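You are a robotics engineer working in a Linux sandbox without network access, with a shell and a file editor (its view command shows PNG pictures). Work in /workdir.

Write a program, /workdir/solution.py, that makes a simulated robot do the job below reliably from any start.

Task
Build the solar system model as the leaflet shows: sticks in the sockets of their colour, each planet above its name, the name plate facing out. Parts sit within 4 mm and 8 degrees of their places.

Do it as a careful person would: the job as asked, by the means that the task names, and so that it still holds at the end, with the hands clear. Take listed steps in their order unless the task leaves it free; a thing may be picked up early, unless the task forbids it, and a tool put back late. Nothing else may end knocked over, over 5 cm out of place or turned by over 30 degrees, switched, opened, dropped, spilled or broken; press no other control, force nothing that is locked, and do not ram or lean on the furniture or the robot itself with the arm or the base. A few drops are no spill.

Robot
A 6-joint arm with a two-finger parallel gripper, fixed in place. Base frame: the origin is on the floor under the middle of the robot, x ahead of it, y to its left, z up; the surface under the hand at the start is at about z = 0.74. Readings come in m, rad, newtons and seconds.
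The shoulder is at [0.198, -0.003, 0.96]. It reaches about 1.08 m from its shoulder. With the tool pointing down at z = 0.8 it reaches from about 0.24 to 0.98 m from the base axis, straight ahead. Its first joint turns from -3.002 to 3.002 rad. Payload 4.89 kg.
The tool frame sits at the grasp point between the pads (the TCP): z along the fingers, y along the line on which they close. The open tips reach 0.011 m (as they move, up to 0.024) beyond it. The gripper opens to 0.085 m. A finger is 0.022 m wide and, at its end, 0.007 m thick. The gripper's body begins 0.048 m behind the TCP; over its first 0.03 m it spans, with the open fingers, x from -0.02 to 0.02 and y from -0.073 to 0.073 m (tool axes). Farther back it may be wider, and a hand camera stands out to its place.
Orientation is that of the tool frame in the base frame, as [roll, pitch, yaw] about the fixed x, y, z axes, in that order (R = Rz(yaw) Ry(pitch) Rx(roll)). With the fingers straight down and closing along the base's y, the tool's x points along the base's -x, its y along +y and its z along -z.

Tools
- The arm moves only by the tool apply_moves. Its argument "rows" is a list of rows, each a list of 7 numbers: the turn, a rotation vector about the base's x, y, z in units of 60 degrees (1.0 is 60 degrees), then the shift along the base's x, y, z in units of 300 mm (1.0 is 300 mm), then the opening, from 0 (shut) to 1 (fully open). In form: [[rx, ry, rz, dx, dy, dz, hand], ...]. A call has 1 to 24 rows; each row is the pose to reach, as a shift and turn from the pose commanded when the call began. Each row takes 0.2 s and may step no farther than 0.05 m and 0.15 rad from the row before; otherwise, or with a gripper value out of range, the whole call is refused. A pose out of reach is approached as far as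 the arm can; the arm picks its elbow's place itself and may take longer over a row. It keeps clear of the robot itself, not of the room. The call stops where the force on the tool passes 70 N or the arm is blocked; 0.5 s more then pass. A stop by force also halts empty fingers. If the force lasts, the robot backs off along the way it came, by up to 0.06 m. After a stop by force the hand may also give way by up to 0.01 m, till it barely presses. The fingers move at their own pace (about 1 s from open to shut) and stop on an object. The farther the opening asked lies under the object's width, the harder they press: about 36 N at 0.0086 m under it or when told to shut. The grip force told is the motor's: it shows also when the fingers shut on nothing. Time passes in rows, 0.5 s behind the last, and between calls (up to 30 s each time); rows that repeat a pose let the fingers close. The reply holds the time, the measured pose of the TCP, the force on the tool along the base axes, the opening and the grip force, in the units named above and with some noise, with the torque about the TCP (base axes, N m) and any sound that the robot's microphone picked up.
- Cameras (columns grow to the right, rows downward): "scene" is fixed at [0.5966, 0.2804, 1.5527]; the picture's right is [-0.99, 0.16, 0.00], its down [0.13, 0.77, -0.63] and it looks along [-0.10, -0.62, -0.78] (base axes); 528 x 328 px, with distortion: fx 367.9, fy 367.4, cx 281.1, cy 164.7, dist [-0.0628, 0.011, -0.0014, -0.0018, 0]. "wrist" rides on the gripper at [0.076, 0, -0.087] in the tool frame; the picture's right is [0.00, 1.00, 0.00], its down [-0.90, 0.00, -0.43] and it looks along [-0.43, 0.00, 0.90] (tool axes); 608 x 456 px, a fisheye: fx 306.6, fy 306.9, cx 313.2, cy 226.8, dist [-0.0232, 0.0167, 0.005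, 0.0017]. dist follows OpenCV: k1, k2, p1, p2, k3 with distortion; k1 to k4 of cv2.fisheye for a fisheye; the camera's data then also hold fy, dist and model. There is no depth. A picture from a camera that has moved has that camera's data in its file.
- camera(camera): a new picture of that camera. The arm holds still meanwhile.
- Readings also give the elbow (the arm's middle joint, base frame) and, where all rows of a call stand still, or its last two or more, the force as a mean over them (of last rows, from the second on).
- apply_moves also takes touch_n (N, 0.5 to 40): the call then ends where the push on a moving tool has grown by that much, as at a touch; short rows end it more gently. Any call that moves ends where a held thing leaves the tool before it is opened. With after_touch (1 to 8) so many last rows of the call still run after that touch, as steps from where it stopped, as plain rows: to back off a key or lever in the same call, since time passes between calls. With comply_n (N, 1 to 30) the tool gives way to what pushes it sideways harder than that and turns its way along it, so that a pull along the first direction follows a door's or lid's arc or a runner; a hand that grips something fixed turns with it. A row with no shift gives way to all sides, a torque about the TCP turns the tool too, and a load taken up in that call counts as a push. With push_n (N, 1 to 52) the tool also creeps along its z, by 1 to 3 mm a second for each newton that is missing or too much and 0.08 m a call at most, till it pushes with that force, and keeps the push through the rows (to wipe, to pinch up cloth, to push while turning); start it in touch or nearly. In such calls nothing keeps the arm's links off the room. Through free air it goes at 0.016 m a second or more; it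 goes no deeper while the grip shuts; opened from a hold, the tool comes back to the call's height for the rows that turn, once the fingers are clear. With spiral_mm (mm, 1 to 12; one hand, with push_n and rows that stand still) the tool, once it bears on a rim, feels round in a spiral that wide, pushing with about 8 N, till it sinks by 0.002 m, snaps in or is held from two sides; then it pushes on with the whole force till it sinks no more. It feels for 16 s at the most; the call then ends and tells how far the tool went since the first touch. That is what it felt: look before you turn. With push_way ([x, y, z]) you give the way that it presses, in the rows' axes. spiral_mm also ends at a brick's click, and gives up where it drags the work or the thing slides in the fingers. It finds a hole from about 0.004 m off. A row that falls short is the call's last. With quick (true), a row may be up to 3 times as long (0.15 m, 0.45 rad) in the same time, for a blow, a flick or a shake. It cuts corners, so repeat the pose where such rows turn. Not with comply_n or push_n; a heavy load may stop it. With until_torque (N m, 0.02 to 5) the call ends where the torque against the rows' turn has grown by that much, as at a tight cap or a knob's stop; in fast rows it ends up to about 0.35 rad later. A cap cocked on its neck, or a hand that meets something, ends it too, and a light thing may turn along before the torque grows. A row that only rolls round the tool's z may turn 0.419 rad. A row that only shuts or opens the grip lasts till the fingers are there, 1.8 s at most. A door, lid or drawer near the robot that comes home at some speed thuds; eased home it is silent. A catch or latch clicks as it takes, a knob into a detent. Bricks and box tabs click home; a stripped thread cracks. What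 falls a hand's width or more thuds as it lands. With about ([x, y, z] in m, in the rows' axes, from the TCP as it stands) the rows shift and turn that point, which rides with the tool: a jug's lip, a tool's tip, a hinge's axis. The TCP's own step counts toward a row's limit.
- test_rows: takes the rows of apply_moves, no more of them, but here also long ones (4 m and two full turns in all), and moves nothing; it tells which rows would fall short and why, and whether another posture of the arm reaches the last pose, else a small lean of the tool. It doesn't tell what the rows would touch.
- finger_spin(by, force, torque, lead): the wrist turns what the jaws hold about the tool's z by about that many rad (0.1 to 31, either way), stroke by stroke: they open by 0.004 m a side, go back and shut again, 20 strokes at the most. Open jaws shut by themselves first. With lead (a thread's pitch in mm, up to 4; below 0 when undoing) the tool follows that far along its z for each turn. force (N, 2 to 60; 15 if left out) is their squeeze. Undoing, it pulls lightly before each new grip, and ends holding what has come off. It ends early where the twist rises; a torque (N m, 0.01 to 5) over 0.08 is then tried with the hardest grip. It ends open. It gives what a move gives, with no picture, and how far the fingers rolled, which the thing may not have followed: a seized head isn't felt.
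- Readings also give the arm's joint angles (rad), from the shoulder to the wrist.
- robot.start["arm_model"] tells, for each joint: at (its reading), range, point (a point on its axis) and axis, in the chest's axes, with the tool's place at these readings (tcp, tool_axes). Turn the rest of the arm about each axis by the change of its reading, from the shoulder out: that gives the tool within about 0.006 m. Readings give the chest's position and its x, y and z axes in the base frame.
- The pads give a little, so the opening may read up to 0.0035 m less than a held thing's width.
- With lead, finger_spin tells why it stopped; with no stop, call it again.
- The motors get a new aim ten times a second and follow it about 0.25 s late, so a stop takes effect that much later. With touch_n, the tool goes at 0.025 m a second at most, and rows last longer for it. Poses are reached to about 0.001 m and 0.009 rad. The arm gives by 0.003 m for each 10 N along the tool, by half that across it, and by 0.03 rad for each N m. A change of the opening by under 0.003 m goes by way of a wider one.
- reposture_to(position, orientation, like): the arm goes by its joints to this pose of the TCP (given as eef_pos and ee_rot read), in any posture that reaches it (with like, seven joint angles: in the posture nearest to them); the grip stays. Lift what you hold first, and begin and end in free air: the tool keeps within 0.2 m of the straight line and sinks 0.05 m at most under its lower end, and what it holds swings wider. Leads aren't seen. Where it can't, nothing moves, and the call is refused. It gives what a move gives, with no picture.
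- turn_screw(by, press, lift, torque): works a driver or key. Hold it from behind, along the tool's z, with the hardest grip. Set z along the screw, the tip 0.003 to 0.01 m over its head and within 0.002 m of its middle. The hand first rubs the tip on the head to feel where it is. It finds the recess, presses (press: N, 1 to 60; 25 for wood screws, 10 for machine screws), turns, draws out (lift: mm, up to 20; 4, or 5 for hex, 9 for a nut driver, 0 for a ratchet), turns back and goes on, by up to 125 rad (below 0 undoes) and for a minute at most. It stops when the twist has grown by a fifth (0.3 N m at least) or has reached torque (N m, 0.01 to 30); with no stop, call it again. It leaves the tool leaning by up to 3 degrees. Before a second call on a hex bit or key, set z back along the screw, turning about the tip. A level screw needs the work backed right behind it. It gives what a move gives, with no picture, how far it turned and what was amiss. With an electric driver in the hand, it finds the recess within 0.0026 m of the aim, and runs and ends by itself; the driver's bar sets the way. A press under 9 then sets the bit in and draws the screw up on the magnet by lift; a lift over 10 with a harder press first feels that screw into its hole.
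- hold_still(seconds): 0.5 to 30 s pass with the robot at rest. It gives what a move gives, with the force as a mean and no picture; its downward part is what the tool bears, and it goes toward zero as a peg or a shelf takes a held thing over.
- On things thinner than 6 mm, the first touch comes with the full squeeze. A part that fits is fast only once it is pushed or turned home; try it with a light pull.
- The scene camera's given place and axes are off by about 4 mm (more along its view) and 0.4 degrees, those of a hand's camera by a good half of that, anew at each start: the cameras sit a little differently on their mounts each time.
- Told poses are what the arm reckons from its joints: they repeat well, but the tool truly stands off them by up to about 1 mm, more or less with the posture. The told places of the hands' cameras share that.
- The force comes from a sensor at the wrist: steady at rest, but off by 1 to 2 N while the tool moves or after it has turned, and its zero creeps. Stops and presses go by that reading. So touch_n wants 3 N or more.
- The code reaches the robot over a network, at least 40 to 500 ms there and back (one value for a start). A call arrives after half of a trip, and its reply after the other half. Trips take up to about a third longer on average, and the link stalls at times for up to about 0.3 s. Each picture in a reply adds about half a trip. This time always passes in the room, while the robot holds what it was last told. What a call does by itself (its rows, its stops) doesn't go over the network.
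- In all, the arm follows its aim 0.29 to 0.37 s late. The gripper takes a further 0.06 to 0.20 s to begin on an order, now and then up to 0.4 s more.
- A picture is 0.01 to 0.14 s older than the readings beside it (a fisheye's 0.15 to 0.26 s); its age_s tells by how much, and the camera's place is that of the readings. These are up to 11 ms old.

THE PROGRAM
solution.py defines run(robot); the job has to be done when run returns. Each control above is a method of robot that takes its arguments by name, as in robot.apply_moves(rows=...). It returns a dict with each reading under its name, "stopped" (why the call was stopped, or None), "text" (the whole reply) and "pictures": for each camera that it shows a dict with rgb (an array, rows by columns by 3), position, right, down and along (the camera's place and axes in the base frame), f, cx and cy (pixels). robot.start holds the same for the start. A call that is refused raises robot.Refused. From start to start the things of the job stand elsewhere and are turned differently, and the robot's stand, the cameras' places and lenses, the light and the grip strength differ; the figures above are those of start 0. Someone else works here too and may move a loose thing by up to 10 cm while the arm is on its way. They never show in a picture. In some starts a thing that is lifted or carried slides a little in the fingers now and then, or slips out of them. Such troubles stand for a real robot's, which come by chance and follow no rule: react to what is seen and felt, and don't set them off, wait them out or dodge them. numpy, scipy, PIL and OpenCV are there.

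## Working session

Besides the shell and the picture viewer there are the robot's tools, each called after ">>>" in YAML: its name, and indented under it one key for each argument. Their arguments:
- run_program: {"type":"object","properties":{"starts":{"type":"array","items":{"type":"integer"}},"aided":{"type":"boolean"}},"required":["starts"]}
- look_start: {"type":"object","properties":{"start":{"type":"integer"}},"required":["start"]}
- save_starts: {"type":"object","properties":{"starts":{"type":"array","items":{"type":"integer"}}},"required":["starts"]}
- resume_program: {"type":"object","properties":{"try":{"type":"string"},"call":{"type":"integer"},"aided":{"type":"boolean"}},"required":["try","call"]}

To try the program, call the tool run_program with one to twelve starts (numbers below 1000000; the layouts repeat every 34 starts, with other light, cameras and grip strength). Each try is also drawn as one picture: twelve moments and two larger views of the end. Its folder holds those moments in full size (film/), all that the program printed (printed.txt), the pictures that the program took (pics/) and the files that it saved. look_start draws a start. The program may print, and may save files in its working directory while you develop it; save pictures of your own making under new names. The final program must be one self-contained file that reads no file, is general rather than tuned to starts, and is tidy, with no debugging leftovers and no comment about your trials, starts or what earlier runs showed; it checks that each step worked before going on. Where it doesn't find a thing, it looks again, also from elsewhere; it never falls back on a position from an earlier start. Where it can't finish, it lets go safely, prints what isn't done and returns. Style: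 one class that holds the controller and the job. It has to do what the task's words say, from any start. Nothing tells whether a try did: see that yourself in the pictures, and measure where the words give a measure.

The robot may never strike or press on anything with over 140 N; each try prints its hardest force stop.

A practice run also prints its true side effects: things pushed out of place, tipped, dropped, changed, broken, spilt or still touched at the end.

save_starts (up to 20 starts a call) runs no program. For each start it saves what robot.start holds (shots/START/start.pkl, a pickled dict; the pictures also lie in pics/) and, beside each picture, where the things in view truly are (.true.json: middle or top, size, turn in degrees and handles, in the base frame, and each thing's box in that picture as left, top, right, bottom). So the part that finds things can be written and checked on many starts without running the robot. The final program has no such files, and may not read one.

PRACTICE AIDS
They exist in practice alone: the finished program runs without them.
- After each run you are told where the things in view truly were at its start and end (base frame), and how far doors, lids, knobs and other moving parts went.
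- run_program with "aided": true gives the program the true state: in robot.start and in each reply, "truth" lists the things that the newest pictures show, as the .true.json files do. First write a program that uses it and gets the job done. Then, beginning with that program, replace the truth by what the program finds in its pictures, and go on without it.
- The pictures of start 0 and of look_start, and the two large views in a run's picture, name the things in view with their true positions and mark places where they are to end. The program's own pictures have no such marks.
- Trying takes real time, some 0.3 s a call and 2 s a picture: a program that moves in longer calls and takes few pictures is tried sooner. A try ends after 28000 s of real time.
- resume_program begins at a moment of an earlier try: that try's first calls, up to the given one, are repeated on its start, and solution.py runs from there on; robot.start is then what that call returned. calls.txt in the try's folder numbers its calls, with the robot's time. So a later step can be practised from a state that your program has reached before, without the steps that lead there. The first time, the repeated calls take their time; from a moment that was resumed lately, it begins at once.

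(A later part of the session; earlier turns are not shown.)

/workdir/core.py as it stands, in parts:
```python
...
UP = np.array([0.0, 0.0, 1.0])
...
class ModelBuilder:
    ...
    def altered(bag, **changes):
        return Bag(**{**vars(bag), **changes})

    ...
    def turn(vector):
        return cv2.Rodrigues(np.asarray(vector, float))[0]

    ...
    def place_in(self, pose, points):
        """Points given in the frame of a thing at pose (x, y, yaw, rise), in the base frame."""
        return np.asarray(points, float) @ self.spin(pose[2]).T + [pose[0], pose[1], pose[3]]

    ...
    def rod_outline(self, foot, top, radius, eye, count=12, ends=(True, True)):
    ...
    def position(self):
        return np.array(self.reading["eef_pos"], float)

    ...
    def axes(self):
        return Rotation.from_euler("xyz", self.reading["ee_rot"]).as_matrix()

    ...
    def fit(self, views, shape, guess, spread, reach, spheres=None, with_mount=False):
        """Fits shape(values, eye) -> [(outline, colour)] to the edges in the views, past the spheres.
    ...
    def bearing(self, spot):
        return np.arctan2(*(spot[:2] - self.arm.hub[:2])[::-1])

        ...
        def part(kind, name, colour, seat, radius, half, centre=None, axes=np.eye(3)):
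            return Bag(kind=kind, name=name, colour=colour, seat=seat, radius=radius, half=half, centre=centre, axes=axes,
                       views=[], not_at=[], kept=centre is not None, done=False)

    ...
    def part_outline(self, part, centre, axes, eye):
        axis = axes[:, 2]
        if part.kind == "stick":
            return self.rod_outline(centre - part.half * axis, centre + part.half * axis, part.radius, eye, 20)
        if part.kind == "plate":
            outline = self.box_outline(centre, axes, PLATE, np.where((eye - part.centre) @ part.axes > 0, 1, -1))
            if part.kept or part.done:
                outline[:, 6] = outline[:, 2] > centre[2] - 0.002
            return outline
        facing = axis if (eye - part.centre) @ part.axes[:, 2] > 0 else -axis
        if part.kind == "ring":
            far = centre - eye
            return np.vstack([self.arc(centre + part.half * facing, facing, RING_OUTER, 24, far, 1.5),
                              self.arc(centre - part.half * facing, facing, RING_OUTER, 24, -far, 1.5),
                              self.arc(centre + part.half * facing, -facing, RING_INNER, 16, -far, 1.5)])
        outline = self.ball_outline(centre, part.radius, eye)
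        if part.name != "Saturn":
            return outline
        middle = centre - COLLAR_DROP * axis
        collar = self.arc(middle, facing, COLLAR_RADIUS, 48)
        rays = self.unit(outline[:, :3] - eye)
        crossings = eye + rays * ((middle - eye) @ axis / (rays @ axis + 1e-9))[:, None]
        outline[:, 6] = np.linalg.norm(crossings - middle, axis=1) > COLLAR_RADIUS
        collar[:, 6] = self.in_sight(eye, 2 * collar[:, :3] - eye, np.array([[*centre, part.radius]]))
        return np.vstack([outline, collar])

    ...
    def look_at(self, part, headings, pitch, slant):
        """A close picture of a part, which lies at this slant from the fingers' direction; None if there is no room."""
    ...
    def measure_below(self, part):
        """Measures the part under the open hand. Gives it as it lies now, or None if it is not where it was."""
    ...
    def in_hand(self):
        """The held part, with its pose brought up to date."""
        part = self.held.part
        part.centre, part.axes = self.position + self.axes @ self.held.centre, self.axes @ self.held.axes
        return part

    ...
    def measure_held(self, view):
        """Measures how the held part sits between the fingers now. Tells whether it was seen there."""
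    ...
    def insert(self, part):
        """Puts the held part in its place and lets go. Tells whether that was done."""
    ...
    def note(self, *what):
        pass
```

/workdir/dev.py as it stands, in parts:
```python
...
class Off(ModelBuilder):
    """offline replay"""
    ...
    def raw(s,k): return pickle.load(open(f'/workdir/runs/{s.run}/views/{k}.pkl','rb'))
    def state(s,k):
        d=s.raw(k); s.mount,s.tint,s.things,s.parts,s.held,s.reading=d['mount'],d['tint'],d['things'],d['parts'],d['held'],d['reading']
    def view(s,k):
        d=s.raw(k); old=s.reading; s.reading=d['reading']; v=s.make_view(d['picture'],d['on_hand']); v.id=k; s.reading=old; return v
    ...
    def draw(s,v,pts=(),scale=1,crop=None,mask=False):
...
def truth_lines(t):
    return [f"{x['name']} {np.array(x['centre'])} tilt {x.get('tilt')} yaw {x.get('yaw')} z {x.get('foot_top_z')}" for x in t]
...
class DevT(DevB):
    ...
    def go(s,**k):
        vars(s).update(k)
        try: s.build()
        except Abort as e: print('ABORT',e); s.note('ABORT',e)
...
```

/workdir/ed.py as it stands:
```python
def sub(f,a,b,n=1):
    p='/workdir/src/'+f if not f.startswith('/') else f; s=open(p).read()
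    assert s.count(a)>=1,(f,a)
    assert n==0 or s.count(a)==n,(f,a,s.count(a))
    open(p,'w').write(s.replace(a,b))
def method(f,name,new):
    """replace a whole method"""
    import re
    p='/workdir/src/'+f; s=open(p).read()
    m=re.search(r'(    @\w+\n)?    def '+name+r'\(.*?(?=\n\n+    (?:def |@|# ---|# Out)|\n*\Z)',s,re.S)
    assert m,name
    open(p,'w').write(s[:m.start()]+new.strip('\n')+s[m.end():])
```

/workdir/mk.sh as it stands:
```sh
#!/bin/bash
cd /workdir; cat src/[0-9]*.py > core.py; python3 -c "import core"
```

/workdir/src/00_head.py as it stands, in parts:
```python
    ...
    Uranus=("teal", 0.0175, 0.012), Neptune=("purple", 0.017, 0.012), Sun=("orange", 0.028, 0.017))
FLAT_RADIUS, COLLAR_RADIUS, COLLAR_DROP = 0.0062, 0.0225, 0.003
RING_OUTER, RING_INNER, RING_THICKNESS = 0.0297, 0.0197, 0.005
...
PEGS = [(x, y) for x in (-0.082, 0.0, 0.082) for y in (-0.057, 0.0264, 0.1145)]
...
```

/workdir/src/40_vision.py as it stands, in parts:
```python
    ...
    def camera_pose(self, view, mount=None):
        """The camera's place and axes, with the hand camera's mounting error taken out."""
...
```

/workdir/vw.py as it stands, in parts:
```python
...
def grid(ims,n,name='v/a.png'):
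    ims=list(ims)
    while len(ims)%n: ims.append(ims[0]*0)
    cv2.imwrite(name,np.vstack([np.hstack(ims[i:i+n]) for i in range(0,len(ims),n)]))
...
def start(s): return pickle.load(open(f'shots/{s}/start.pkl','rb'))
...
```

```bash
cd /workdir; grep -v candidate runs/011_start0/log.txt | cut -c1-170 | sed -n 9,250p
```

```text
[52s v13] calibrate [ 0.5208 -0.2936  3.9278  0.0003  0.0003 -0.001   0.001   0.0034 -0.      0.0021] 0.9345 [-0.0647 -0.0774]
[52s v13] === install red stick of Mars
[58s v13] grip red stick of Mars [ 0.6479 -0.0947  0.7972] (array([0., 0., 0.]), np.float64(-3.1415926535897936)) room 0.0067 gap 0.0200 direct True [ 0.  0. -1.]
[58s v14]       truth red stick [ 0.648 -0.093  0.773] tilt 0 yaw -135.0 z [0.748, 0.798]
[58s v14]   hover [ 0.6487 -0.0944  0.7727] [ 0.0008  0.0003 -0.    ] [ 0.0002 -0.001   1.    ] 0.9444 0.7346
[62s v14]   at grip [ 0.0004  0.0005 -0.0005] [-0.5, -0.1, 1.2]
[64s v14]   shut 0.0081 [-0.4, -0.1, 1.4]
[71s v14] seat red stick of Mars [ 0.4472 -0.2631  0.8074] (array([-0.    , -0.0002,  0.    ]), np.float64(-3.1415926535897936)) room 0.0043
[71s v15]       truth red stick [ 0.447 -0.263  0.842] tilt 0 yaw -136.0 z [0.817, 0.867]
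[71s v15]   held [-0.0004  0.0004 -0.0003] [-0.0015 -0.0232 -0.    ] 0.8462 0.0484
[79s v15] set down red stick of Mars [0.7792 0.0558 0.7914] (array([0., 0., 0.]), np.float64(-2.7925268031909276)) 0.0400
[83s v15]   down [ 0.0001 -0.0004 -0.0025] [-0.6, 0.6, 0.4]
[90s v16]       truth red stick [0.778 0.056 0.765] tilt 0 yaw -116.0 z [0.74, 0.79]
[90s v16] study red stick of Mars [0.7768 0.0529 0.7648] 0.9821 0.8041
[92s v17]   side red stick of Mars [0.7761 0.0527 0.7617] 0.8482 0.7168
[97s v18]   side red stick of Mars [0.7791 0.0545 0.7653] 0.9167 0.5509
[105s v19]   side red stick of Mars [0.7789 0.0546 0.7653] 0.8036 0.5283
[110s v20]   side red stick of Mars [0.7786 0.0543 0.7653] 0.7536 0.5389
[114s v20] grip red stick of Mars [0.7786 0.0543 0.7897] (array([0., 0., 0.]), np.float64(2.3172276081052834)) room 0.0294 gap 0.0200 direct True [ 0.0046 -0.0046 -1.    
[114s v21]   hover [0.7787 0.0541 0.7653] [ 0.0002 -0.0002 -0.    ] [ 0.0115 -0.0034  0.9999] 0.9107 0.6079
[118s v21]   at grip [-0.0004  0.0005 -0.0007] [0.6, 0.0, 0.6]
[120s v21]   shut 0.0081 [1.1, 0.3, 0.5]
[129s v21] seat red stick of Mars [ 0.4466 -0.2623  0.8071] (array([-0.0081, -0.0022,  0.    ]), np.float64(1.8325957145940461)) room 0.0039
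[129s v22]       truth red stick [ 0.447 -0.262  0.842] tilt 1 yaw -143.0 z [0.817, 0.867]
[129s v22]   held [-0.0002  0.0003  0.0003] [-0.0003 -0.0116  0.    ] 0.9333 0.3690
[129s v22]   base [-0.      0.0001  0.0006 -0.    ] 0.9259
[133s v22]   over [0.0007 0.0005 0.0029] [-0.0059 -0.0009 -0.    ]
[135s v22]   touch [0.0004 0.     0.0173] [-0.9, 0.8, 0.6]
[137s v22]   push [-0.0003  0.0001  0.0056] [-0.7, 3.0, 1.0]
[140s v22]   push [ 0.0002  0.     -0.0006] [-1.4, 1.5, 8.3]
[144s v23]       truth red stick [ 0.447 -0.262  0.783] tilt 0 yaw -143.0 z [0.758, 0.808]
[144s v23] check red stick of Mars [ 0.0001 -0.0007 -0.    ] [ 0.0011 -0.0145  0.9999] 0.8857 0.2267
[144s v23] === end red stick of Mars True real 121
[144s v23] === install red stick of Mercury
[149s v23] grip red stick of Mercury [ 0.651  -0.169   0.7972] (array([0., 0., 0.]), np.float64(1.5707963267948966)) room 0.0067 gap 0.0200 direct True [ 0.  0. -1.]
[149s v24]       truth red stick [ 0.651 -0.167  0.773] tilt 0 yaw -135.0 z [0.748, 0.798]
[149s v24]   hover [ 0.651  -0.1694  0.7727] [ 0.     -0.0004 -0.    ] [-0.0005 -0.0001  1.    ] 1.0000 0.7572
[153s v24]   at grip [-0.0002  0.     -0.0003] [-0.2, 0.6, 0.2]
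[155s v24]   shut 0.0081 [-0.6, 0.4, 0.5]
[160s v24] seat red stick of Mercury [ 0.5    -0.2437  0.8074] (array([-0.0001, -0.    ,  0.    ]), np.float64(1.5707963267939236)) room 0.0044
[160s v25]       truth red stick [ 0.5   -0.241  0.842] tilt 0 yaw -135.0 z [0.816, 0.867]
[160s v25]   held [-0.0004  0.0003 -0.    ] [-0.0001 -0.0229 -0.0001] 1.0000 0.2605
[160s v25]   base [-0.0002 -0.0002 -0.0006 -0.    ] 0.9231
[163s v25]   over [-0.0005  0.0003  0.0029] [-0.005  -0.0005 -0.0009]
[167s v25]   touch [-0.0001  0.0004 -0.0005] [-0.1, 0.3, 1.5]
[171s v26]       truth red stick [ 0.5   -0.243  0.783] tilt 0 yaw -135.0 z [0.758, 0.808]
[171s v26] check red stick of Mercury [ 0.0001 -0.0004 -0.    ] [-0.0002 -0.008   1.    ] 0.8824 0.2011
[171s v26] === end red stick of Mercury True real 146
[171s v26] === install yellow stick of Earth
[176s v26] grip yellow stick of Earth [ 0.7191 -0.0245  0.8092] (array([0., 0., 0.]), np.float64(1.5707963267948966)) room 0.0113 gap 0.0200 direct True [ 0.  0. -1.]
[176s v27]       truth yellow stick [ 0.719 -0.023  0.783] tilt 0 yaw -135.0 z [0.748, 0.818]
[176s v27]   hover [ 0.7195 -0.0249  0.7827] [ 0.0004 -0.0004 -0.    ] [-0.0024 -0.0002  1.    ] 0.9500 0.8016
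[181s v27]   at grip [-0.0004 -0.0001  0.0001] [0.2, 0.0, -0.2]
[183s v27]   shut 0.0081 [0.3, -0.6, 0.0]
[190s v27] seat yellow stick of Earth [ 0.5852 -0.2671  0.8199] (array([-0.0002,  0.    ,  0.    ]), np.float64(1.5707963267948968)) room 0.0169
[190s v28]       truth yellow stick [ 0.585 -0.266  0.857] tilt 0 yaw -135.0 z [0.822, 0.892]
[190s v28]   held [-0.0004  0.0005 -0.0008] [-0.0018 -0.0173 -0.    ] 0.9500 0.5197
[190s v28]   base [-0.0002  0.0004 -0.      0.    ] 0.9401
[194s v28]   over [-0.0003  0.0004  0.0024] [ 0.0015 -0.0048 -0.0019]
[196s v28]   touch [-0.0002 -0.0003  0.0181] [-0.1, 0.8, -0.5]
[198s v28]   push [-0.0002 -0.0004  0.0003] [-0.9, 0.3, 3.3]
[202s v29]       truth yellow stick [ 0.586 -0.265  0.793] tilt 0 yaw -135.0 z [0.758, 0.828]
[202s v29] check yellow stick of Earth [ 0.0004 -0.0005 -0.    ] [ 0.0042 -0.0096  0.9999] 0.8750 0.6676
[202s v29] === end yellow stick of Earth True real 182
[202s v29] === install yellow stick of Venus
[207s v29] grip yellow stick of Venus [ 0.7221 -0.0987  0.8092] (array([0., 0., 0.]), np.float64(1.5707963267948966)) room 0.0113 gap 0.0200 direct True [ 0.  0. -1.]
[207s v30]       truth yellow stick [ 0.723 -0.097  0.783] tilt 0 yaw -135.0 z [0.748, 0.818]
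[207s v30]   hover [ 0.7223 -0.0988  0.7827] [ 0.0002 -0.0001 -0.    ] [-0.     -0.0003  1.    ] 1.0000 0.8372
[212s v30]   at grip [-0.0002 -0.0003  0.0005] [-0.4, -0.1, -0.4]
[213s v30]   shut 0.0081 [-0.1, -0.3, -0.2]
[222s v30] seat yellow stick of Venus [ 0.4967 -0.351   0.8202] (array([-0.0003, -0.    ,  0.    ]), np.float64(1.5707963267909837)) room 0.0172
[222s v31]       truth yellow stick [ 0.497 -0.349  0.857] tilt 0 yaw -135.0 z [0.822, 0.892]
[222s v31]   held [-0.0003  0.0003 -0.0001] [-0.0007 -0.014   0.    ] 0.9524 0.6069
[222s v31]   base [ 0.0003 -0.0002 -0.0001 -0.    ] 0.9636
[226s v31]   over [ 0.0004 -0.      0.0031] [ 0.0023  0.0023 -0.    ]
[230s v31]   touch [-0.0002  0.0003 -0.0006] [-0.2, 0.3, 1.1]
[235s v32]       truth yellow stick [ 0.498 -0.35   0.793] tilt 0 yaw -135.0 z [0.758, 0.828]
[235s v32] check yellow stick of Venus [-0.0001 -0.0004 -0.    ] [-0.0023 -0.0089  1.    ] 1.0000 0.7062
[235s v32] === end yellow stick of Venus True real 215
[235s v32] === install green stick of Saturn
[239s v32] grip green stick of Saturn [ 0.6123 -0.1298  0.8292] (array([0., 0., 0.]), np.float64(1.5707963267948966)) room 0.0116 gap 0.0200 direct True [ 0.  0. -1.]
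[239s v33]       truth green stick [ 0.613 -0.128  0.793] tilt 0 yaw -135.0 z [0.748, 0.838]
[239s v33]   hover [ 0.6124 -0.1294  0.7927] [ 0.      0.0004 -0.    ] [-0.0027 -0.0007  1.    ] 0.7381 0.6115
[243s v33]   at grip [ 0.      0.     -0.0001] [0.0, -0.3, 0.6]
[245s v33]   shut 0.0081 [0.0, -0.5, 0.4]
[250s v33] seat green stick of Saturn [ 0.5585 -0.2018  0.8395] (array([-0.0007,  0.    ,  0.    ]), np.float64(1.5707963267948966)) room 0.0365
[250s v34]       truth green stick [ 0.558 -0.201  0.872] tilt 0 yaw -135.0 z [0.827, 0.917]
[250s v34]   held [0.     0.0003 0.0004] [-0.0007  0.0011  0.    ] 0.9667 0.5588
[250s v34]   base [-0.0005 -0.      0.0003 -0.    ] 0.9081
[254s v34]   over [0.0006 0.0005 0.003 ] [-0.0004  0.0001 -0.    ]
[258s v34]   touch [ 0.0004 -0.0001 -0.0009] [-0.2, -0.2, 0.4]
[262s v35]       truth green stick [ 0.559 -0.201  0.803] tilt 0 yaw -135.0 z [0.758, 0.848]
[262s v35] check green stick of Saturn [ 0.0005 -0.0005 -0.    ] [-0.0002 -0.0081  1.    ] 0.9762 0.4373
[262s v35] === end green stick of Saturn True real 247
[262s v35] === install green stick of Jupiter
[267s v35] grip green stick of Jupiter [ 0.7577 -0.0636  0.8292] (array([0., 0., 0.]), np.float64(1.5707963267948966)) room 0.0116 gap 0.0200 direct True [ 0.  0. -1.]
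[267s v36]       truth green stick [ 0.758 -0.062  0.793] tilt 0 yaw -135.0 z [0.748, 0.838]
[267s v36]   hover [ 0.7581 -0.0637  0.7927] [ 0.0003 -0.0001 -0.    ] [-0.0025 -0.0008  1.    ] 0.7857 0.5353
[271s v36]   at grip [-0.0003  0.0002  0.0002] [0.2, -0.4, 0.6]
[273s v36]   shut 0.0081 [0.5, 0.1, 0.4]
[281s v36] seat green stick of Jupiter [ 0.5547 -0.3765  0.8395] (array([-0.0008,  0.    ,  0.    ]), np.float64(1.5707963267948966)) room 0.0281
[281s v37]       truth green stick [ 0.555 -0.376  0.872] tilt 0 yaw -136.0 z [0.827, 0.917]
[281s v37]   held [-0.0004  0.0004 -0.0001] [-0.0021 -0.0123 -0.    ] 0.9929 0.5986
[281s v37]   base [ 0.0007 -0.0001  0.0002 -0.    ] 0.9384
[286s v37]   over [0.0003 0.0001 0.0029] [-0.0009  0.0005  0.002 ]
[287s v37]   touch [0.0002 0.0002 0.0175] [0.1, 1.1, -0.6]
[289s v37]   push [ 0.      0.0003 -0.0006] [-1.2, 0.7, 4.7]
[295s v38]       truth green stick [ 0.556 -0.376  0.803] tilt 0 yaw -136.0 z [0.758, 0.848]
[295s v38] check green stick of Jupiter [-0.0001 -0.0005 -0.    ] [-0.0015 -0.0081  1.    ] 0.8333 0.6407
[295s v38] === end green stick of Jupiter True real 280
[295s v38] === install blue stick of Neptune
[299s v38] grip blue stick of Neptune [ 0.6835 -0.0596  0.8492] (array([0., 0., 0.]), np.float64(1.5707963267948966)) room 0.0400 gap 0.0200 direct True [ 0.  0. -1.]
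[299s v39]       truth blue stick [ 0.684 -0.058  0.803] tilt 0 yaw -135.0 z [0.748, 0.858]
[299s v39]   hover [ 0.6836 -0.0598  0.8027] [ 0.0001 -0.0002 -0.    ] [-0.0022 -0.0007  1.    ] 0.9773 0.4756
[304s v39]   at grip [ 0.0001 -0.0003  0.0001] [-0.1, -0.1, -0.2]
[305s v39]   shut 0.0081 [0.3, 0.4, -0.5]
[312s v39] seat blue stick of Neptune [ 0.629  -0.3386  0.8599] (array([-0.0007,  0.    ,  0.    ]), np.float64(1.5707963267948966)) room 0.0400
[312s v40]       truth blue stick [ 0.629 -0.336  0.886] tilt 0 yaw -135.0 z [0.831, 0.942]
[312s v40]   held [-0.0004  0.0001 -0.0003] [-0.0002 -0.0086  0.    ] 1.0000 0.3660
[312s v40]   base [-0.      0.0002  0.0005 -0.    ] 0.9071
[317s v40]   over [-0.0002 -0.0002  0.0032] [ 0.0014 -0.0014 -0.    ]
[321s v40]   touch [-0.0002 -0.0001 -0.0001] [0.2, 0.4, 0.4]
[325s v41]       truth blue stick [ 0.629 -0.337  0.813] tilt 0 yaw -135.0 z [0.758, 0.868]
[325s v41] check blue stick of Neptune [-0.0001 -0.0002 -0.    ] [-0.0023 -0.0033  1.    ] 1.0000 0.6028
[325s v41] === end blue stick of Neptune True real 311
[325s v41] === install blue stick of Uranus
[328s v41] grip blue stick of Uranus [ 0.6866 -0.1338  0.8492] (array([0., 0., 0.]), np.float64(2.0943951023931953)) room 0.0209 gap 0.0200 direct True [ 0.  0. -1.]
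[328s v42]   hover [ 0.6871 -0.1342  0.8027] [ 0.0005 -0.0004 -0.    ] [ 0.0012 -0.0004  1.    ] 0.9091 0.5324
[333s v42]   at grip [-0.0001 -0.0001 -0.0002] [0.5, 0.6, 0.4]
[335s v42]   shut 0.0081 [0.2, -0.1, 0.3]
[342s v42] seat blue stick of Uranus [ 0.4211 -0.3349  0.8595] (array([-0.0009, -0.0002,  0.    ]), np.float64(1.8325957146009935)) room 0.0400
[342s v43]   held [-0.0003  0.0003 -0.0006] [-0.0008 -0.0066 -0.    ] 0.7879 0.4379
[342s v43]   base [-0.0001 -0.0005 -0.0025 -0.    ] 0.9115
[346s v43]   over [0.0004 0.     0.0035] [-0.0007 -0.003   0.0001]
[350s v43]   touch [ 0.0001 -0.0004  0.0002] [-0.6, 0.4, -0.4]
[355s v44] check blue stick of Uranus [ 0.0001 -0.0001  0.    ] [ 0.0002 -0.0018  1.    ] 0.8182 0.4151
[355s v44] === end blue stick of Uranus True real 348
[355s v44] === install Saturn
[358s v45]       truth yellow planet [ 0.236 -0.345  0.766] tilt 0 yaw -144.0 z [0.748, 0.785]
[358s v45] study Saturn [ 0.2319 -0.3449  0.7635] 0.6122 0.4277
[361s v46]   side Saturn [ 0.2317 -0.3454  0.7642] 0.5103 0.3470
[365s v47]   side Saturn [ 0.2318 -0.346   0.7658] 0.4635 0.2864
[384s v52] find base [ 0.5207 -0.2939  3.9262  0.    ] 1.2956 0.8625
[384s v52] find rack [ 0.6869 -0.0985  3.9201 -0.0003] 0.8733 0.8866
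[384s v52] find tray [ 0.2856 -0.4925  3.9226 -0.0001] 1.0178 0.8898
[390s v53] study Saturn [ 0.2357 -0.346   0.7655] 0.8367 0.7035
[394s v54]   side Saturn [ 0.2351 -0.3463  0.7657] 0.8317 0.5794
[398s v55]   side Saturn [ 0.2354 -0.3459  0.7655] 0.7673 0.5636
[403s v56]   side Saturn [ 0.2354 -0.346   0.7656] 0.7685 0.4881
[408s v57]   side Saturn [ 0.2355 -0.346   0.7656] 0.7491 0.5088
[413s v57] grip Saturn [ 0.2355 -0.346   0.7756] (array([0., 0., 0.]), np.float64(-2.617993877991494)) room 0.0117 gap 0.0570 direct True [ 0.  0. -1.]
[413s v58]   hover [ 0.2362 -0.3461  0.7656] [ 0.0007 -0.0001  0.    ] [0. 0. 1.] 0.7400 0.6468
[418s v58]   at grip [0.0001 0.0001 0.0002] [-0.5, 0.2, 0.1]
[420s v58]   shut 0.0444 [-0.2, -0.1, 0.1]
[427s v58] seat Saturn [ 0.5593 -0.2032  0.8643] (array([-0.    , -0.0001,  0.    ]), np.float64(-2.6179938773611986)) room 0.0181
[427s v59]       truth yellow planet [ 0.56  -0.202  0.908] tilt 0 yaw -143.0 z [0.889, 0.926]
[427s v59]   held [0.0006 0.0002 0.0013] [ 0. -0. -0.] 0.7222 0.6925
[427s v59]   base [0.0001 0.0003 0.0006 0.    ] 0.8522
[427s v59]   support [-0.0001  0.0009 -0.    ] [-0.0011  0.0052  1.    ] 0.8810 0.7204
[431s v59]   over [-0.0001 -0.0003  0.003 ] [-0.0021 -0.0035 -0.    ]
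[434s v59]   touch [ 0.0004  0.0004 -0.0018] [0.0, -0.2, 1.4]
[439s v60]       truth yellow planet [ 0.559 -0.2    0.854] tilt 1 yaw -143.0 z [0.836, 0.873]
[439s v60] check Saturn [0.0003 0.0003 0.    ] [ 0. -0.  1.] 0.6735 0.6731
[439s v60] === end Saturn True real 438
[439s v60] === install ring
[444s v60] grip ring [ 0.206  -0.4123  0.7717] (array([0., 0., 0.]), np.float64(-3.6651914291880923)) room 0.0067 gap 0.0714 direct True [ 0.  0. -1.]
[444s v61]       truth planet ring [ 0.206 -0.412  0.758] tilt 0 yaw -135.0 z [0.756, 0.761]
[444s v61]   hover [ 0.2059 -0.4127  0.7584] [-0.0002 -0.0005 -0.    ] [ 0.0005 -0.0015  1.    ] 0.7656 0.7762
[448s v61]   at grip [ 0.0004  0.0002 -0.0004] [-0.9, -0.9, -0.2]
[450s v61]   shut 0.0585 [-0.6, -1.0, -0.3]
[459s v61] seat ring [ 0.5595 -0.2015  0.867 ] (array([-0.0003, -0.0011,  0.    ]), np.float64(-3.4033920413889436)) room 0.0072
[459s v62]       truth planet ring [ 0.559 -0.201  0.898] tilt 0 yaw -120.0 z [0.896, 0.901]
[459s v62]   held [-0.0002  0.0009  0.0002] [ 0.0002  0.0028 -0.    ] 0.7778 0.7375
[459s v62]   base [-0.0002 -0.0001  0.0027  0.    ] 0.9012
[459s v62]   support [ 0.0007 -0.0003 -0.0001] [ 0. -0.  1.] 0.5884 0.5439
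[462s v62]   over [-0.0002 -0.0001  0.0026] [ 0.0051 -0.003  -0.    ]
[465s v62]   touch [ 0.0001 -0.0006 -0.0006] [-0.5, 0.7, -0.6]
[470s v63]       truth planet ring [ 0.56  -0.201  0.853] tilt 0 yaw -119.0 z [0.851, 0.856]
[470s v63] check ring [-0.0003 -0.0007  0.0001] [0.0115 0.002  0.9999] 0.9219 0.8607
[470s v63] === end ring True real 473
[470s v63] === install white stick of Sun
[474s v63] grip white stick of Sun [ 0.7431 -0.1554  0.8692] (array([0., 0., 0.]), np.float64(-3.141592653589793)) room 0.0400 gap 0.0240 direct True [ 0.  0. -1.]
[474s v64]   hover [ 0.7437 -0.1552  0.8127] [0.0006 0.0002 0.    ] [-0.      0.0015  1.    ] 1.0000 0.8325
[479s v64]   at grip [ 0.0001 -0.0002 -0.0004] [0.1, 0.7, 0.6]
[480s v64]   shut 0.0118 [-0.3, 0.8, 0.9]
[486s v64] seat white stick of Sun [ 0.5209 -0.2939  0.8793] (array([0., 0., 0.]), np.float64(-3.141592653589793)) room 0.0400
[486s v65]   held [-0.0003  0.0003  0.0005] [ 0.0009 -0.0064 -0.    ] 0.9474 0.6807
[486s v65]   base [ 0.0002  0.0002  0.0022 -0.    ] 0.8812
[491s v65]   over [0.     0.     0.0032] [-0.0027 -0.0047 -0.    ]
[495s v65]   touch [ 0.0005 -0.0008 -0.0007] [0.8, 0.3, -0.1]
[500s v66] check white stick of Sun [ 0.0005 -0.0001  0.    ] [ 0.0062 -0.0009  1.    ] 0.8667 0.6583
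[500s v66] === end white stick of Sun True real 510
[500s v66] === install name plate
[504s v67] study name plate [ 0.6275 -0.038   0.765 ] 0.9688 0.7149
[507s v68]   side name plate [ 0.6276 -0.0381  0.7649] 0.9531 0.7168
[513s v69]   side name plate [ 0.6278 -0.0381  0.7648] 0.8646 0.6559
[517s v70]   side name plate [ 0.628 -0.038  0.765] 0.8359 0.6316
[523s v71]   side name plate [ 0.6278 -0.0381  0.7649] 0.8250 0.6071
[529s v71] grip name plate [ 0.6276 -0.038   0.7943] (array([0., 0., 0.]), np.float64(0.7769704136555422)) room 0.0102 gap 0.0170 direct True [ 0.0044  0.0174 -0.9998]
[529s v72]   hover [ 0.6271 -0.038   0.7649] [-0.0006  0.0001  0.    ] [-0.015   0.0087  0.9999] 1.0000 0.6783
[533s v72]   at grip [ 0.0001 -0.0009  0.0001] [-0.5, -0.1, -0.5]
[534s v72]   shut 0.0048 [-1.5, 0.9, -0.5]
[541s v72] seat name plate [ 0.4384 -0.2121  0.8043] (array([-0.0025,  0.0025,  0.    ]), np.float64(0.7868573789329686)) room 0.0119
[541s v73]   held [-0.0004  0.0002 -0.0009] [-0.0001 -0.0055  0.0013] 0.6757 0.6580
[541s v73]   base [-0.     -0.     -0.0004  0.    ] 0.8847
[544s v73]   over [0.0002 0.0003 0.0029] [0.0019 0.006  0.0008]
[546s v73]   touch [-0.0004 -0.0001  0.0004] [-0.3, 0.4, 0.5]
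[551s v74] check name plate [-0.0006 -0.0008 -0.0001] [-0.0067  0.0137  0.9999] 1.0000 0.7527
[551s v74] === end name plate True real 561
```

View /workdir/runs/011_start0/film.png

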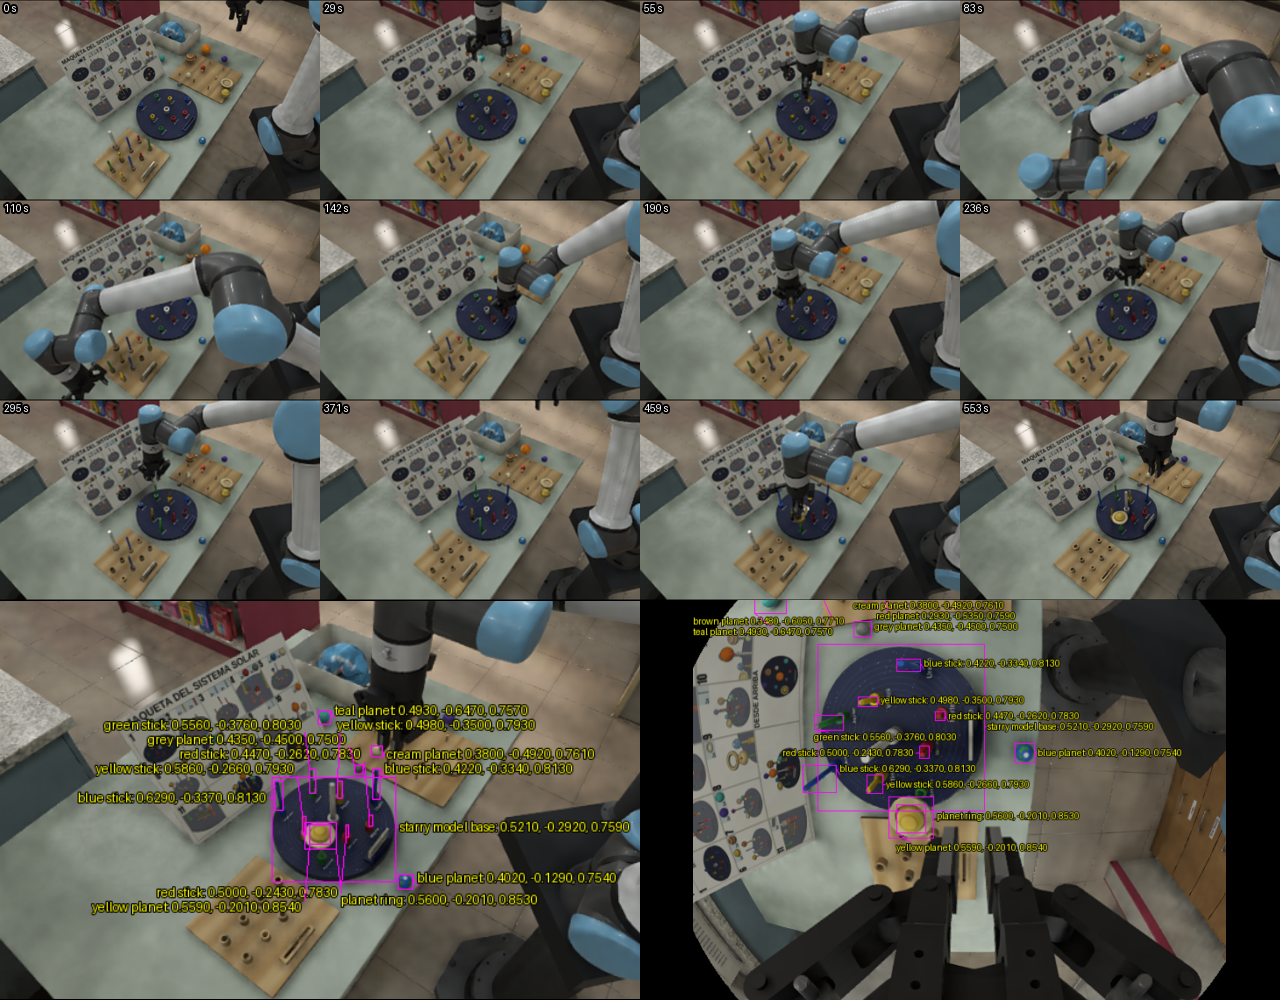

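```bash
cd /workdir && cat > t7.py <<'E'
from dev import *
from vw import grid
o=Off('011_start0',14)
ims=[];ims2=[]
for k in (15,22,25,28,37,40):
    o.state(k); v=o.view(k); p=o.in_hand(); e=o.camera_pose(v)[0]
    a=o.draw(v,[o.part_outline(p,p.centre,p.axes,e)],4,(p.centre+0.01*UP,560),mask=False)
    ims.append(a[:,130:-130])
for k in (45,46,47,53,54,59):
    o.state(k); v=o.view(k); p=[q for q in o.parts if q.name=='Saturn'][0]
    if o.held: o.in_hand()
    e=o.camera_pose(v)[0]
    ims2.append(o.draw(v,[o.part_outline(p,p.centre,p.axes,e)],2 if k==59 else 3,(p.centre,300)))
cv2.imwrite('v/a.png',np.vstack([np.hstack(ims),np.hstack(ims2)]))
E
python3 t7.py
```

```text
(no output)
```

View /workdir/v/a.png

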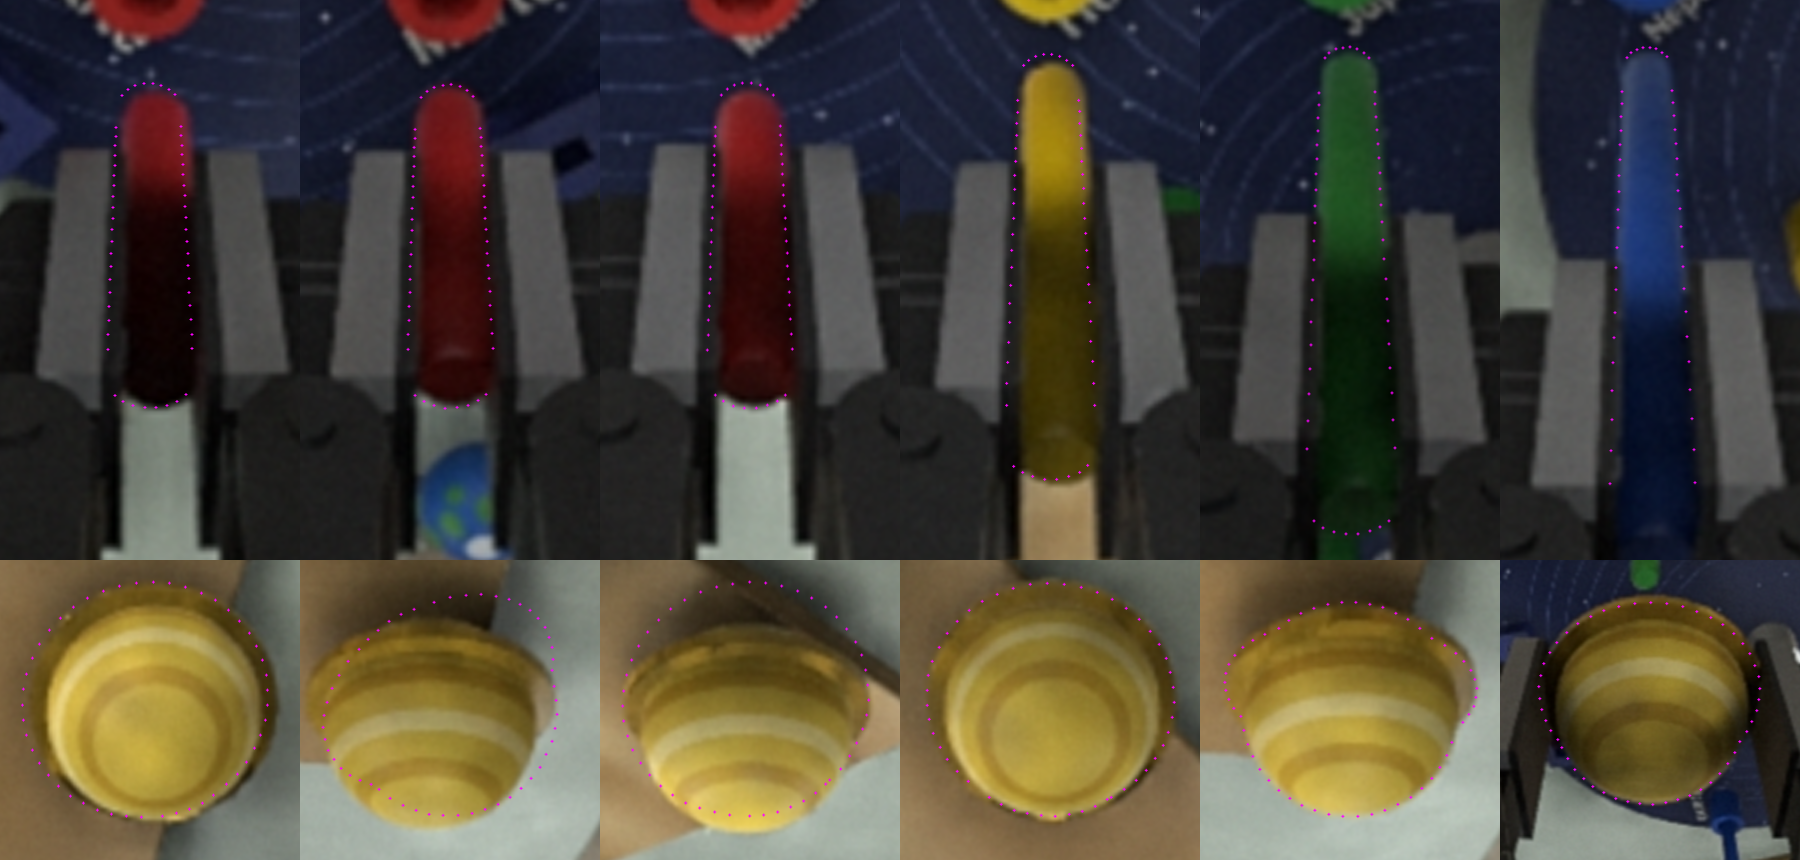

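```bash
cd /workdir && cat > t7.py <<'E'
from dev import *
from vw import grid
for run,ks,name in (('011_start0',range(16,22),'red stick of Mars'),('010_start0',range(41,47),'yellow stick of Venus'),('010_start0',range(52,57),'yellow stick of Venus'),('010_start0',range(842,846),'white stick of Sun')):
    o=Off(run,ks[-1]); p=[q for q in o.parts if q.name==name][0]; views=[o.view(k) for k in ks]
    def shape(x,eye):
        R=o.turn(x[3:6]); a=R@p.axes[:,2]; c=p.centre+x[:3]
        return [(o.rod_outline(c-(p.half+x[6])*a,c+(p.half+x[6])*a,p.radius+x[7],eye,20),p.colour)]
    f=o.fit(views,shape,np.zeros(8),[.002]*3+[.03]*3+[.002,.001],0.002); print(name,p.centre,f.values*1000,f.share)
o=Off('011_start0',57); p=[q for q in o.parts if q.name=='Saturn'][0]
ims=[o.draw(o.view(k),[],5,(p.centre,450)) for k in (53,54,55,56)]
o2=Off('011_start0',63); q=[q for q in o2.parts if q.name=='Saturn'][0]
ims+=[o2.draw(o2.view(k),[],5,(q.centre,450)) for k in (60,63,65,66)]
grid(ims,4)
E
python3 t7.py
```

```text
red stick of Mars [0.7786 0.0543 0.7653] [ 0.009  -0.0089  0.0585  0.1687 -0.9475 -0.0014 -0.4618 -0.3062] 0.8095238095238095
yellow stick of Venus [0.7987 0.0447 0.7441] [-0.1369  0.1515  0.1823 -5.4608 -0.8389 -0.0642 -0.5259 -0.2485] 0.8184523809523809
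yellow stick of Venus [0.8033 0.0369 0.7441] [ -0.1538   0.336    0.225  -17.8294  -3.18    -3.7487  -0.587   -0.2308] 0.9035714285714286
white stick of Sun [ 0.3129 -0.3358  0.7528] [-0.2175 -0.3233  0.0064  0.6828 -0.8494 -1.1015 -0.5954 -0.0135] 0.8625945643563966
```

View /workdir/v/a.png

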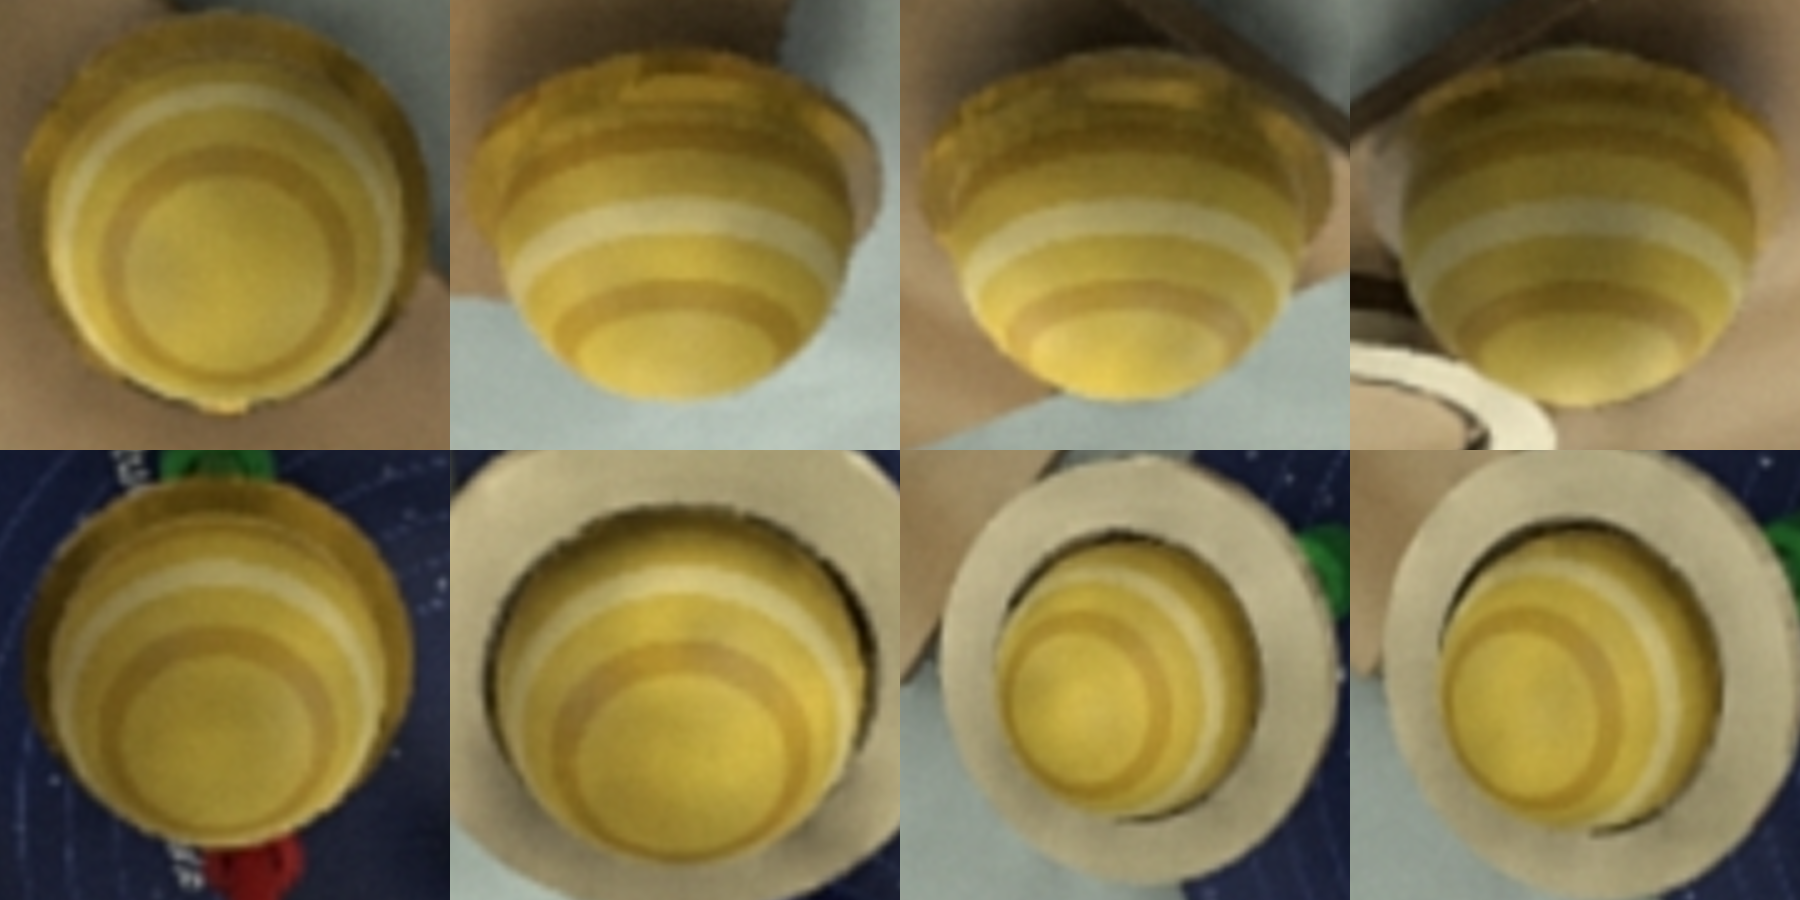

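```bash
cd /workdir && cat > e1.py <<'E'
from ed import *
sub('60_parts.py','''            return self.rod_outline(centre - part.half * axis, centre + part.half * axis, part.radius, eye, 20)
''','''            half = (part.half - STICK_BEVEL) * axis
            return self.rod_outline(centre - half, centre + half, 0.95 * part.radius, eye, 20)
''')
sub('00_head.py','FLAT_RADIUS, COLLAR_RADIUS, COLLAR_DROP = 0.0062, 0.0225, 0.003','STICK_BEVEL, FLAT_RADIUS, COLLAR_RADIUS, COLLAR_DROP = 0.0006, 0.0062, 0.0225, 0.003')
E
python3 e1.py; ./mk.sh; cat > t7.py <<'E'
from dev import *
o=Off('011_start0',14)
for k in (14,24,27,30,33,36,39,42,64):
    o.state(k); v=o.view(k); o.look=lambda:v
    p=min([p for p in o.parts if p.centre is not None],key=lambda p:np.linalg.norm(p.centre[:2]-o.position[:2])); p.views=[]
    old=p.centre.copy(); f=o.measure_below(p); c=f.centre
    k2=k+1; o.state(k2); v=o.view(k2)
    prev=[q for q in o.parts if q.name==p.name][0]
    o.held.centre+= (c-prev.centre)@o.raw(k)['reading'].get('x',Rotation.from_euler('xyz',o.raw(k)['reading']['ee_rot']).as_matrix())*[1,0,1]
    o.measure_held(v)
import core
o=Off('011_start0',58); p=[q for q in o.parts if q.name=='Saturn'][0]; views=[o.view(k) for k in range(53,59)]
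def shape(x,eye):
    core.COLLAR_RADIUS,core.COLLAR_DROP=0.0225+x[3],0.003+x[4]
    return [(o.part_outline(o.altered(p,radius=0.019+x[5]),p.centre+x[:3],np.eye(3),eye),'gold')]
f=o.fit(views,shape,np.zeros(6),[.002]*6,0.002); print(p.centre,f.values*1000,f.share)
E
python3 t7.py
cat > solution.py <<'E'
import sys; sys.path.insert(0,'/workdir')
from dev import *
NAMES=dict(grey='Mercury',red='Mars',cream='Venus',blue='Earth',brown='Jupiter',yellow='Saturn',teal='Uranus')
class C(DevT):
    def install(s,part):
        if part.kind!='ball' or part.centre is None: return
        t=[x for x in s.robot.start['truth'] if 'planet' in x['name'] and NAMES.get(x['name'].split()[0])==part.name]
        pegs=s.place_in(s.things['tray'],[[x,y,0] for x,y in PEGS]); d=np.linalg.norm(pegs[:,:2]-part.centre[:2],axis=1).min()
        s.note('ball',part.name,part.centre,'peg',d,truth_lines(t))
        if (t and t[0].get('tilt',0)<3) or (not t and d<0.004): return
        s.cur=part; first=s.nv
        if t: part.centre=np.array(t[0]['centre'])*[1,1,0]+part.centre*[0,0,1]
        s.look_at(part, np.radians(np.arange(0, 360, 30)), 0, 0.3)
        sides = s.bearing(part.centre) + np.radians([-135, -45, 45, 135])
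        for side in sides: s.look_at(part, side + np.radians([0, -20, 20]), 0.35, 0.65)
        s.note('SET',part.name,first,s.nv,t[0].get('tilt') if t else None)
def run(robot):
    C(robot).go(cap=400)
E
```

```text
  hover [ 0.6483 -0.0944  0.7727] [ 0.0004  0.0003 -0.    ] [-0.0001  0.0001  1.    ] 1.0000 0.7304
  held [-0.0001  0.0005 -0.0003] [-0.0009 -0.0033 -0.    ] 0.9286 0.0710
  hover [ 0.651  -0.169   0.7727] [0. 0. 0.] [-0.0003  0.0003  1.    ] 1.0000 0.6944
  held [-0.      0.0002 -0.0001] [ 0.0003 -0.0027 -0.    ] 1.0000 0.3221
  hover [ 0.7196 -0.0244  0.7827] [0.0005 0.     0.    ] [-0.0025  0.0003  1.    ] 0.9500 0.8194
  held [-0.      0.0005 -0.001 ] [-0.0004 -0.0005 -0.    ] 0.8696 0.6253
  hover [ 0.7223 -0.0984  0.7828] [0.0002 0.0003 0.    ] [-0.      0.0003  1.    ] 1.0000 0.8199
  held [ 0.0001  0.0003 -0.0003] [-0.0006  0.0019 -0.    ] 1.0000 0.7023
  hover [ 0.6124 -0.129   0.7927] [0.     0.0008 0.    ] [-0.0041 -0.0002  1.    ] 0.8605 0.6391
  held [0.0004 0.0003 0.0002] [ 0.0004  0.0118 -0.    ] 0.9677 0.5577
  hover [ 0.7581 -0.0632  0.7927] [0.0003 0.0004 0.    ] [-0.0025 -0.0002  1.    ] 0.7955 0.5265
  held [ 0.      0.0003 -0.0003] [-0.0018 -0.0007 -0.    ] 0.9677 0.6451
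  hover [ 0.6836 -0.0594  0.8027] [0.0001 0.0002 0.    ] [-0.0026  0.0002  1.    ] 1.0000 0.5698
  held [ 0.      0.0001 -0.0006] [ 0.0001 -0.0001 -0.    ] 1.0000 0.3876
  hover [ 0.6869 -0.1339  0.8027] [ 0.0003 -0.      0.    ] [0.0006 0.0003 1.    ] 0.9545 0.5723
  held [ 0.0001  0.0001 -0.001 ] [0.0005 0.0028 0.    ] 0.7059 0.5219
  hover [ 0.7434 -0.1552  0.8127] [0.0003 0.0002 0.    ] [-0.0019  0.0021  1.    ] 1.0000 0.7849
  held [0.0001 0.0002 0.0001] [ 0.0006  0.0003 -0.    ] 0.7949 0.6921
[ 0.2355 -0.346   0.7656] [ 0.074  -0.1527  0.0106  0.2013  1.5124 -0.0566] 0.7327044025157232
```

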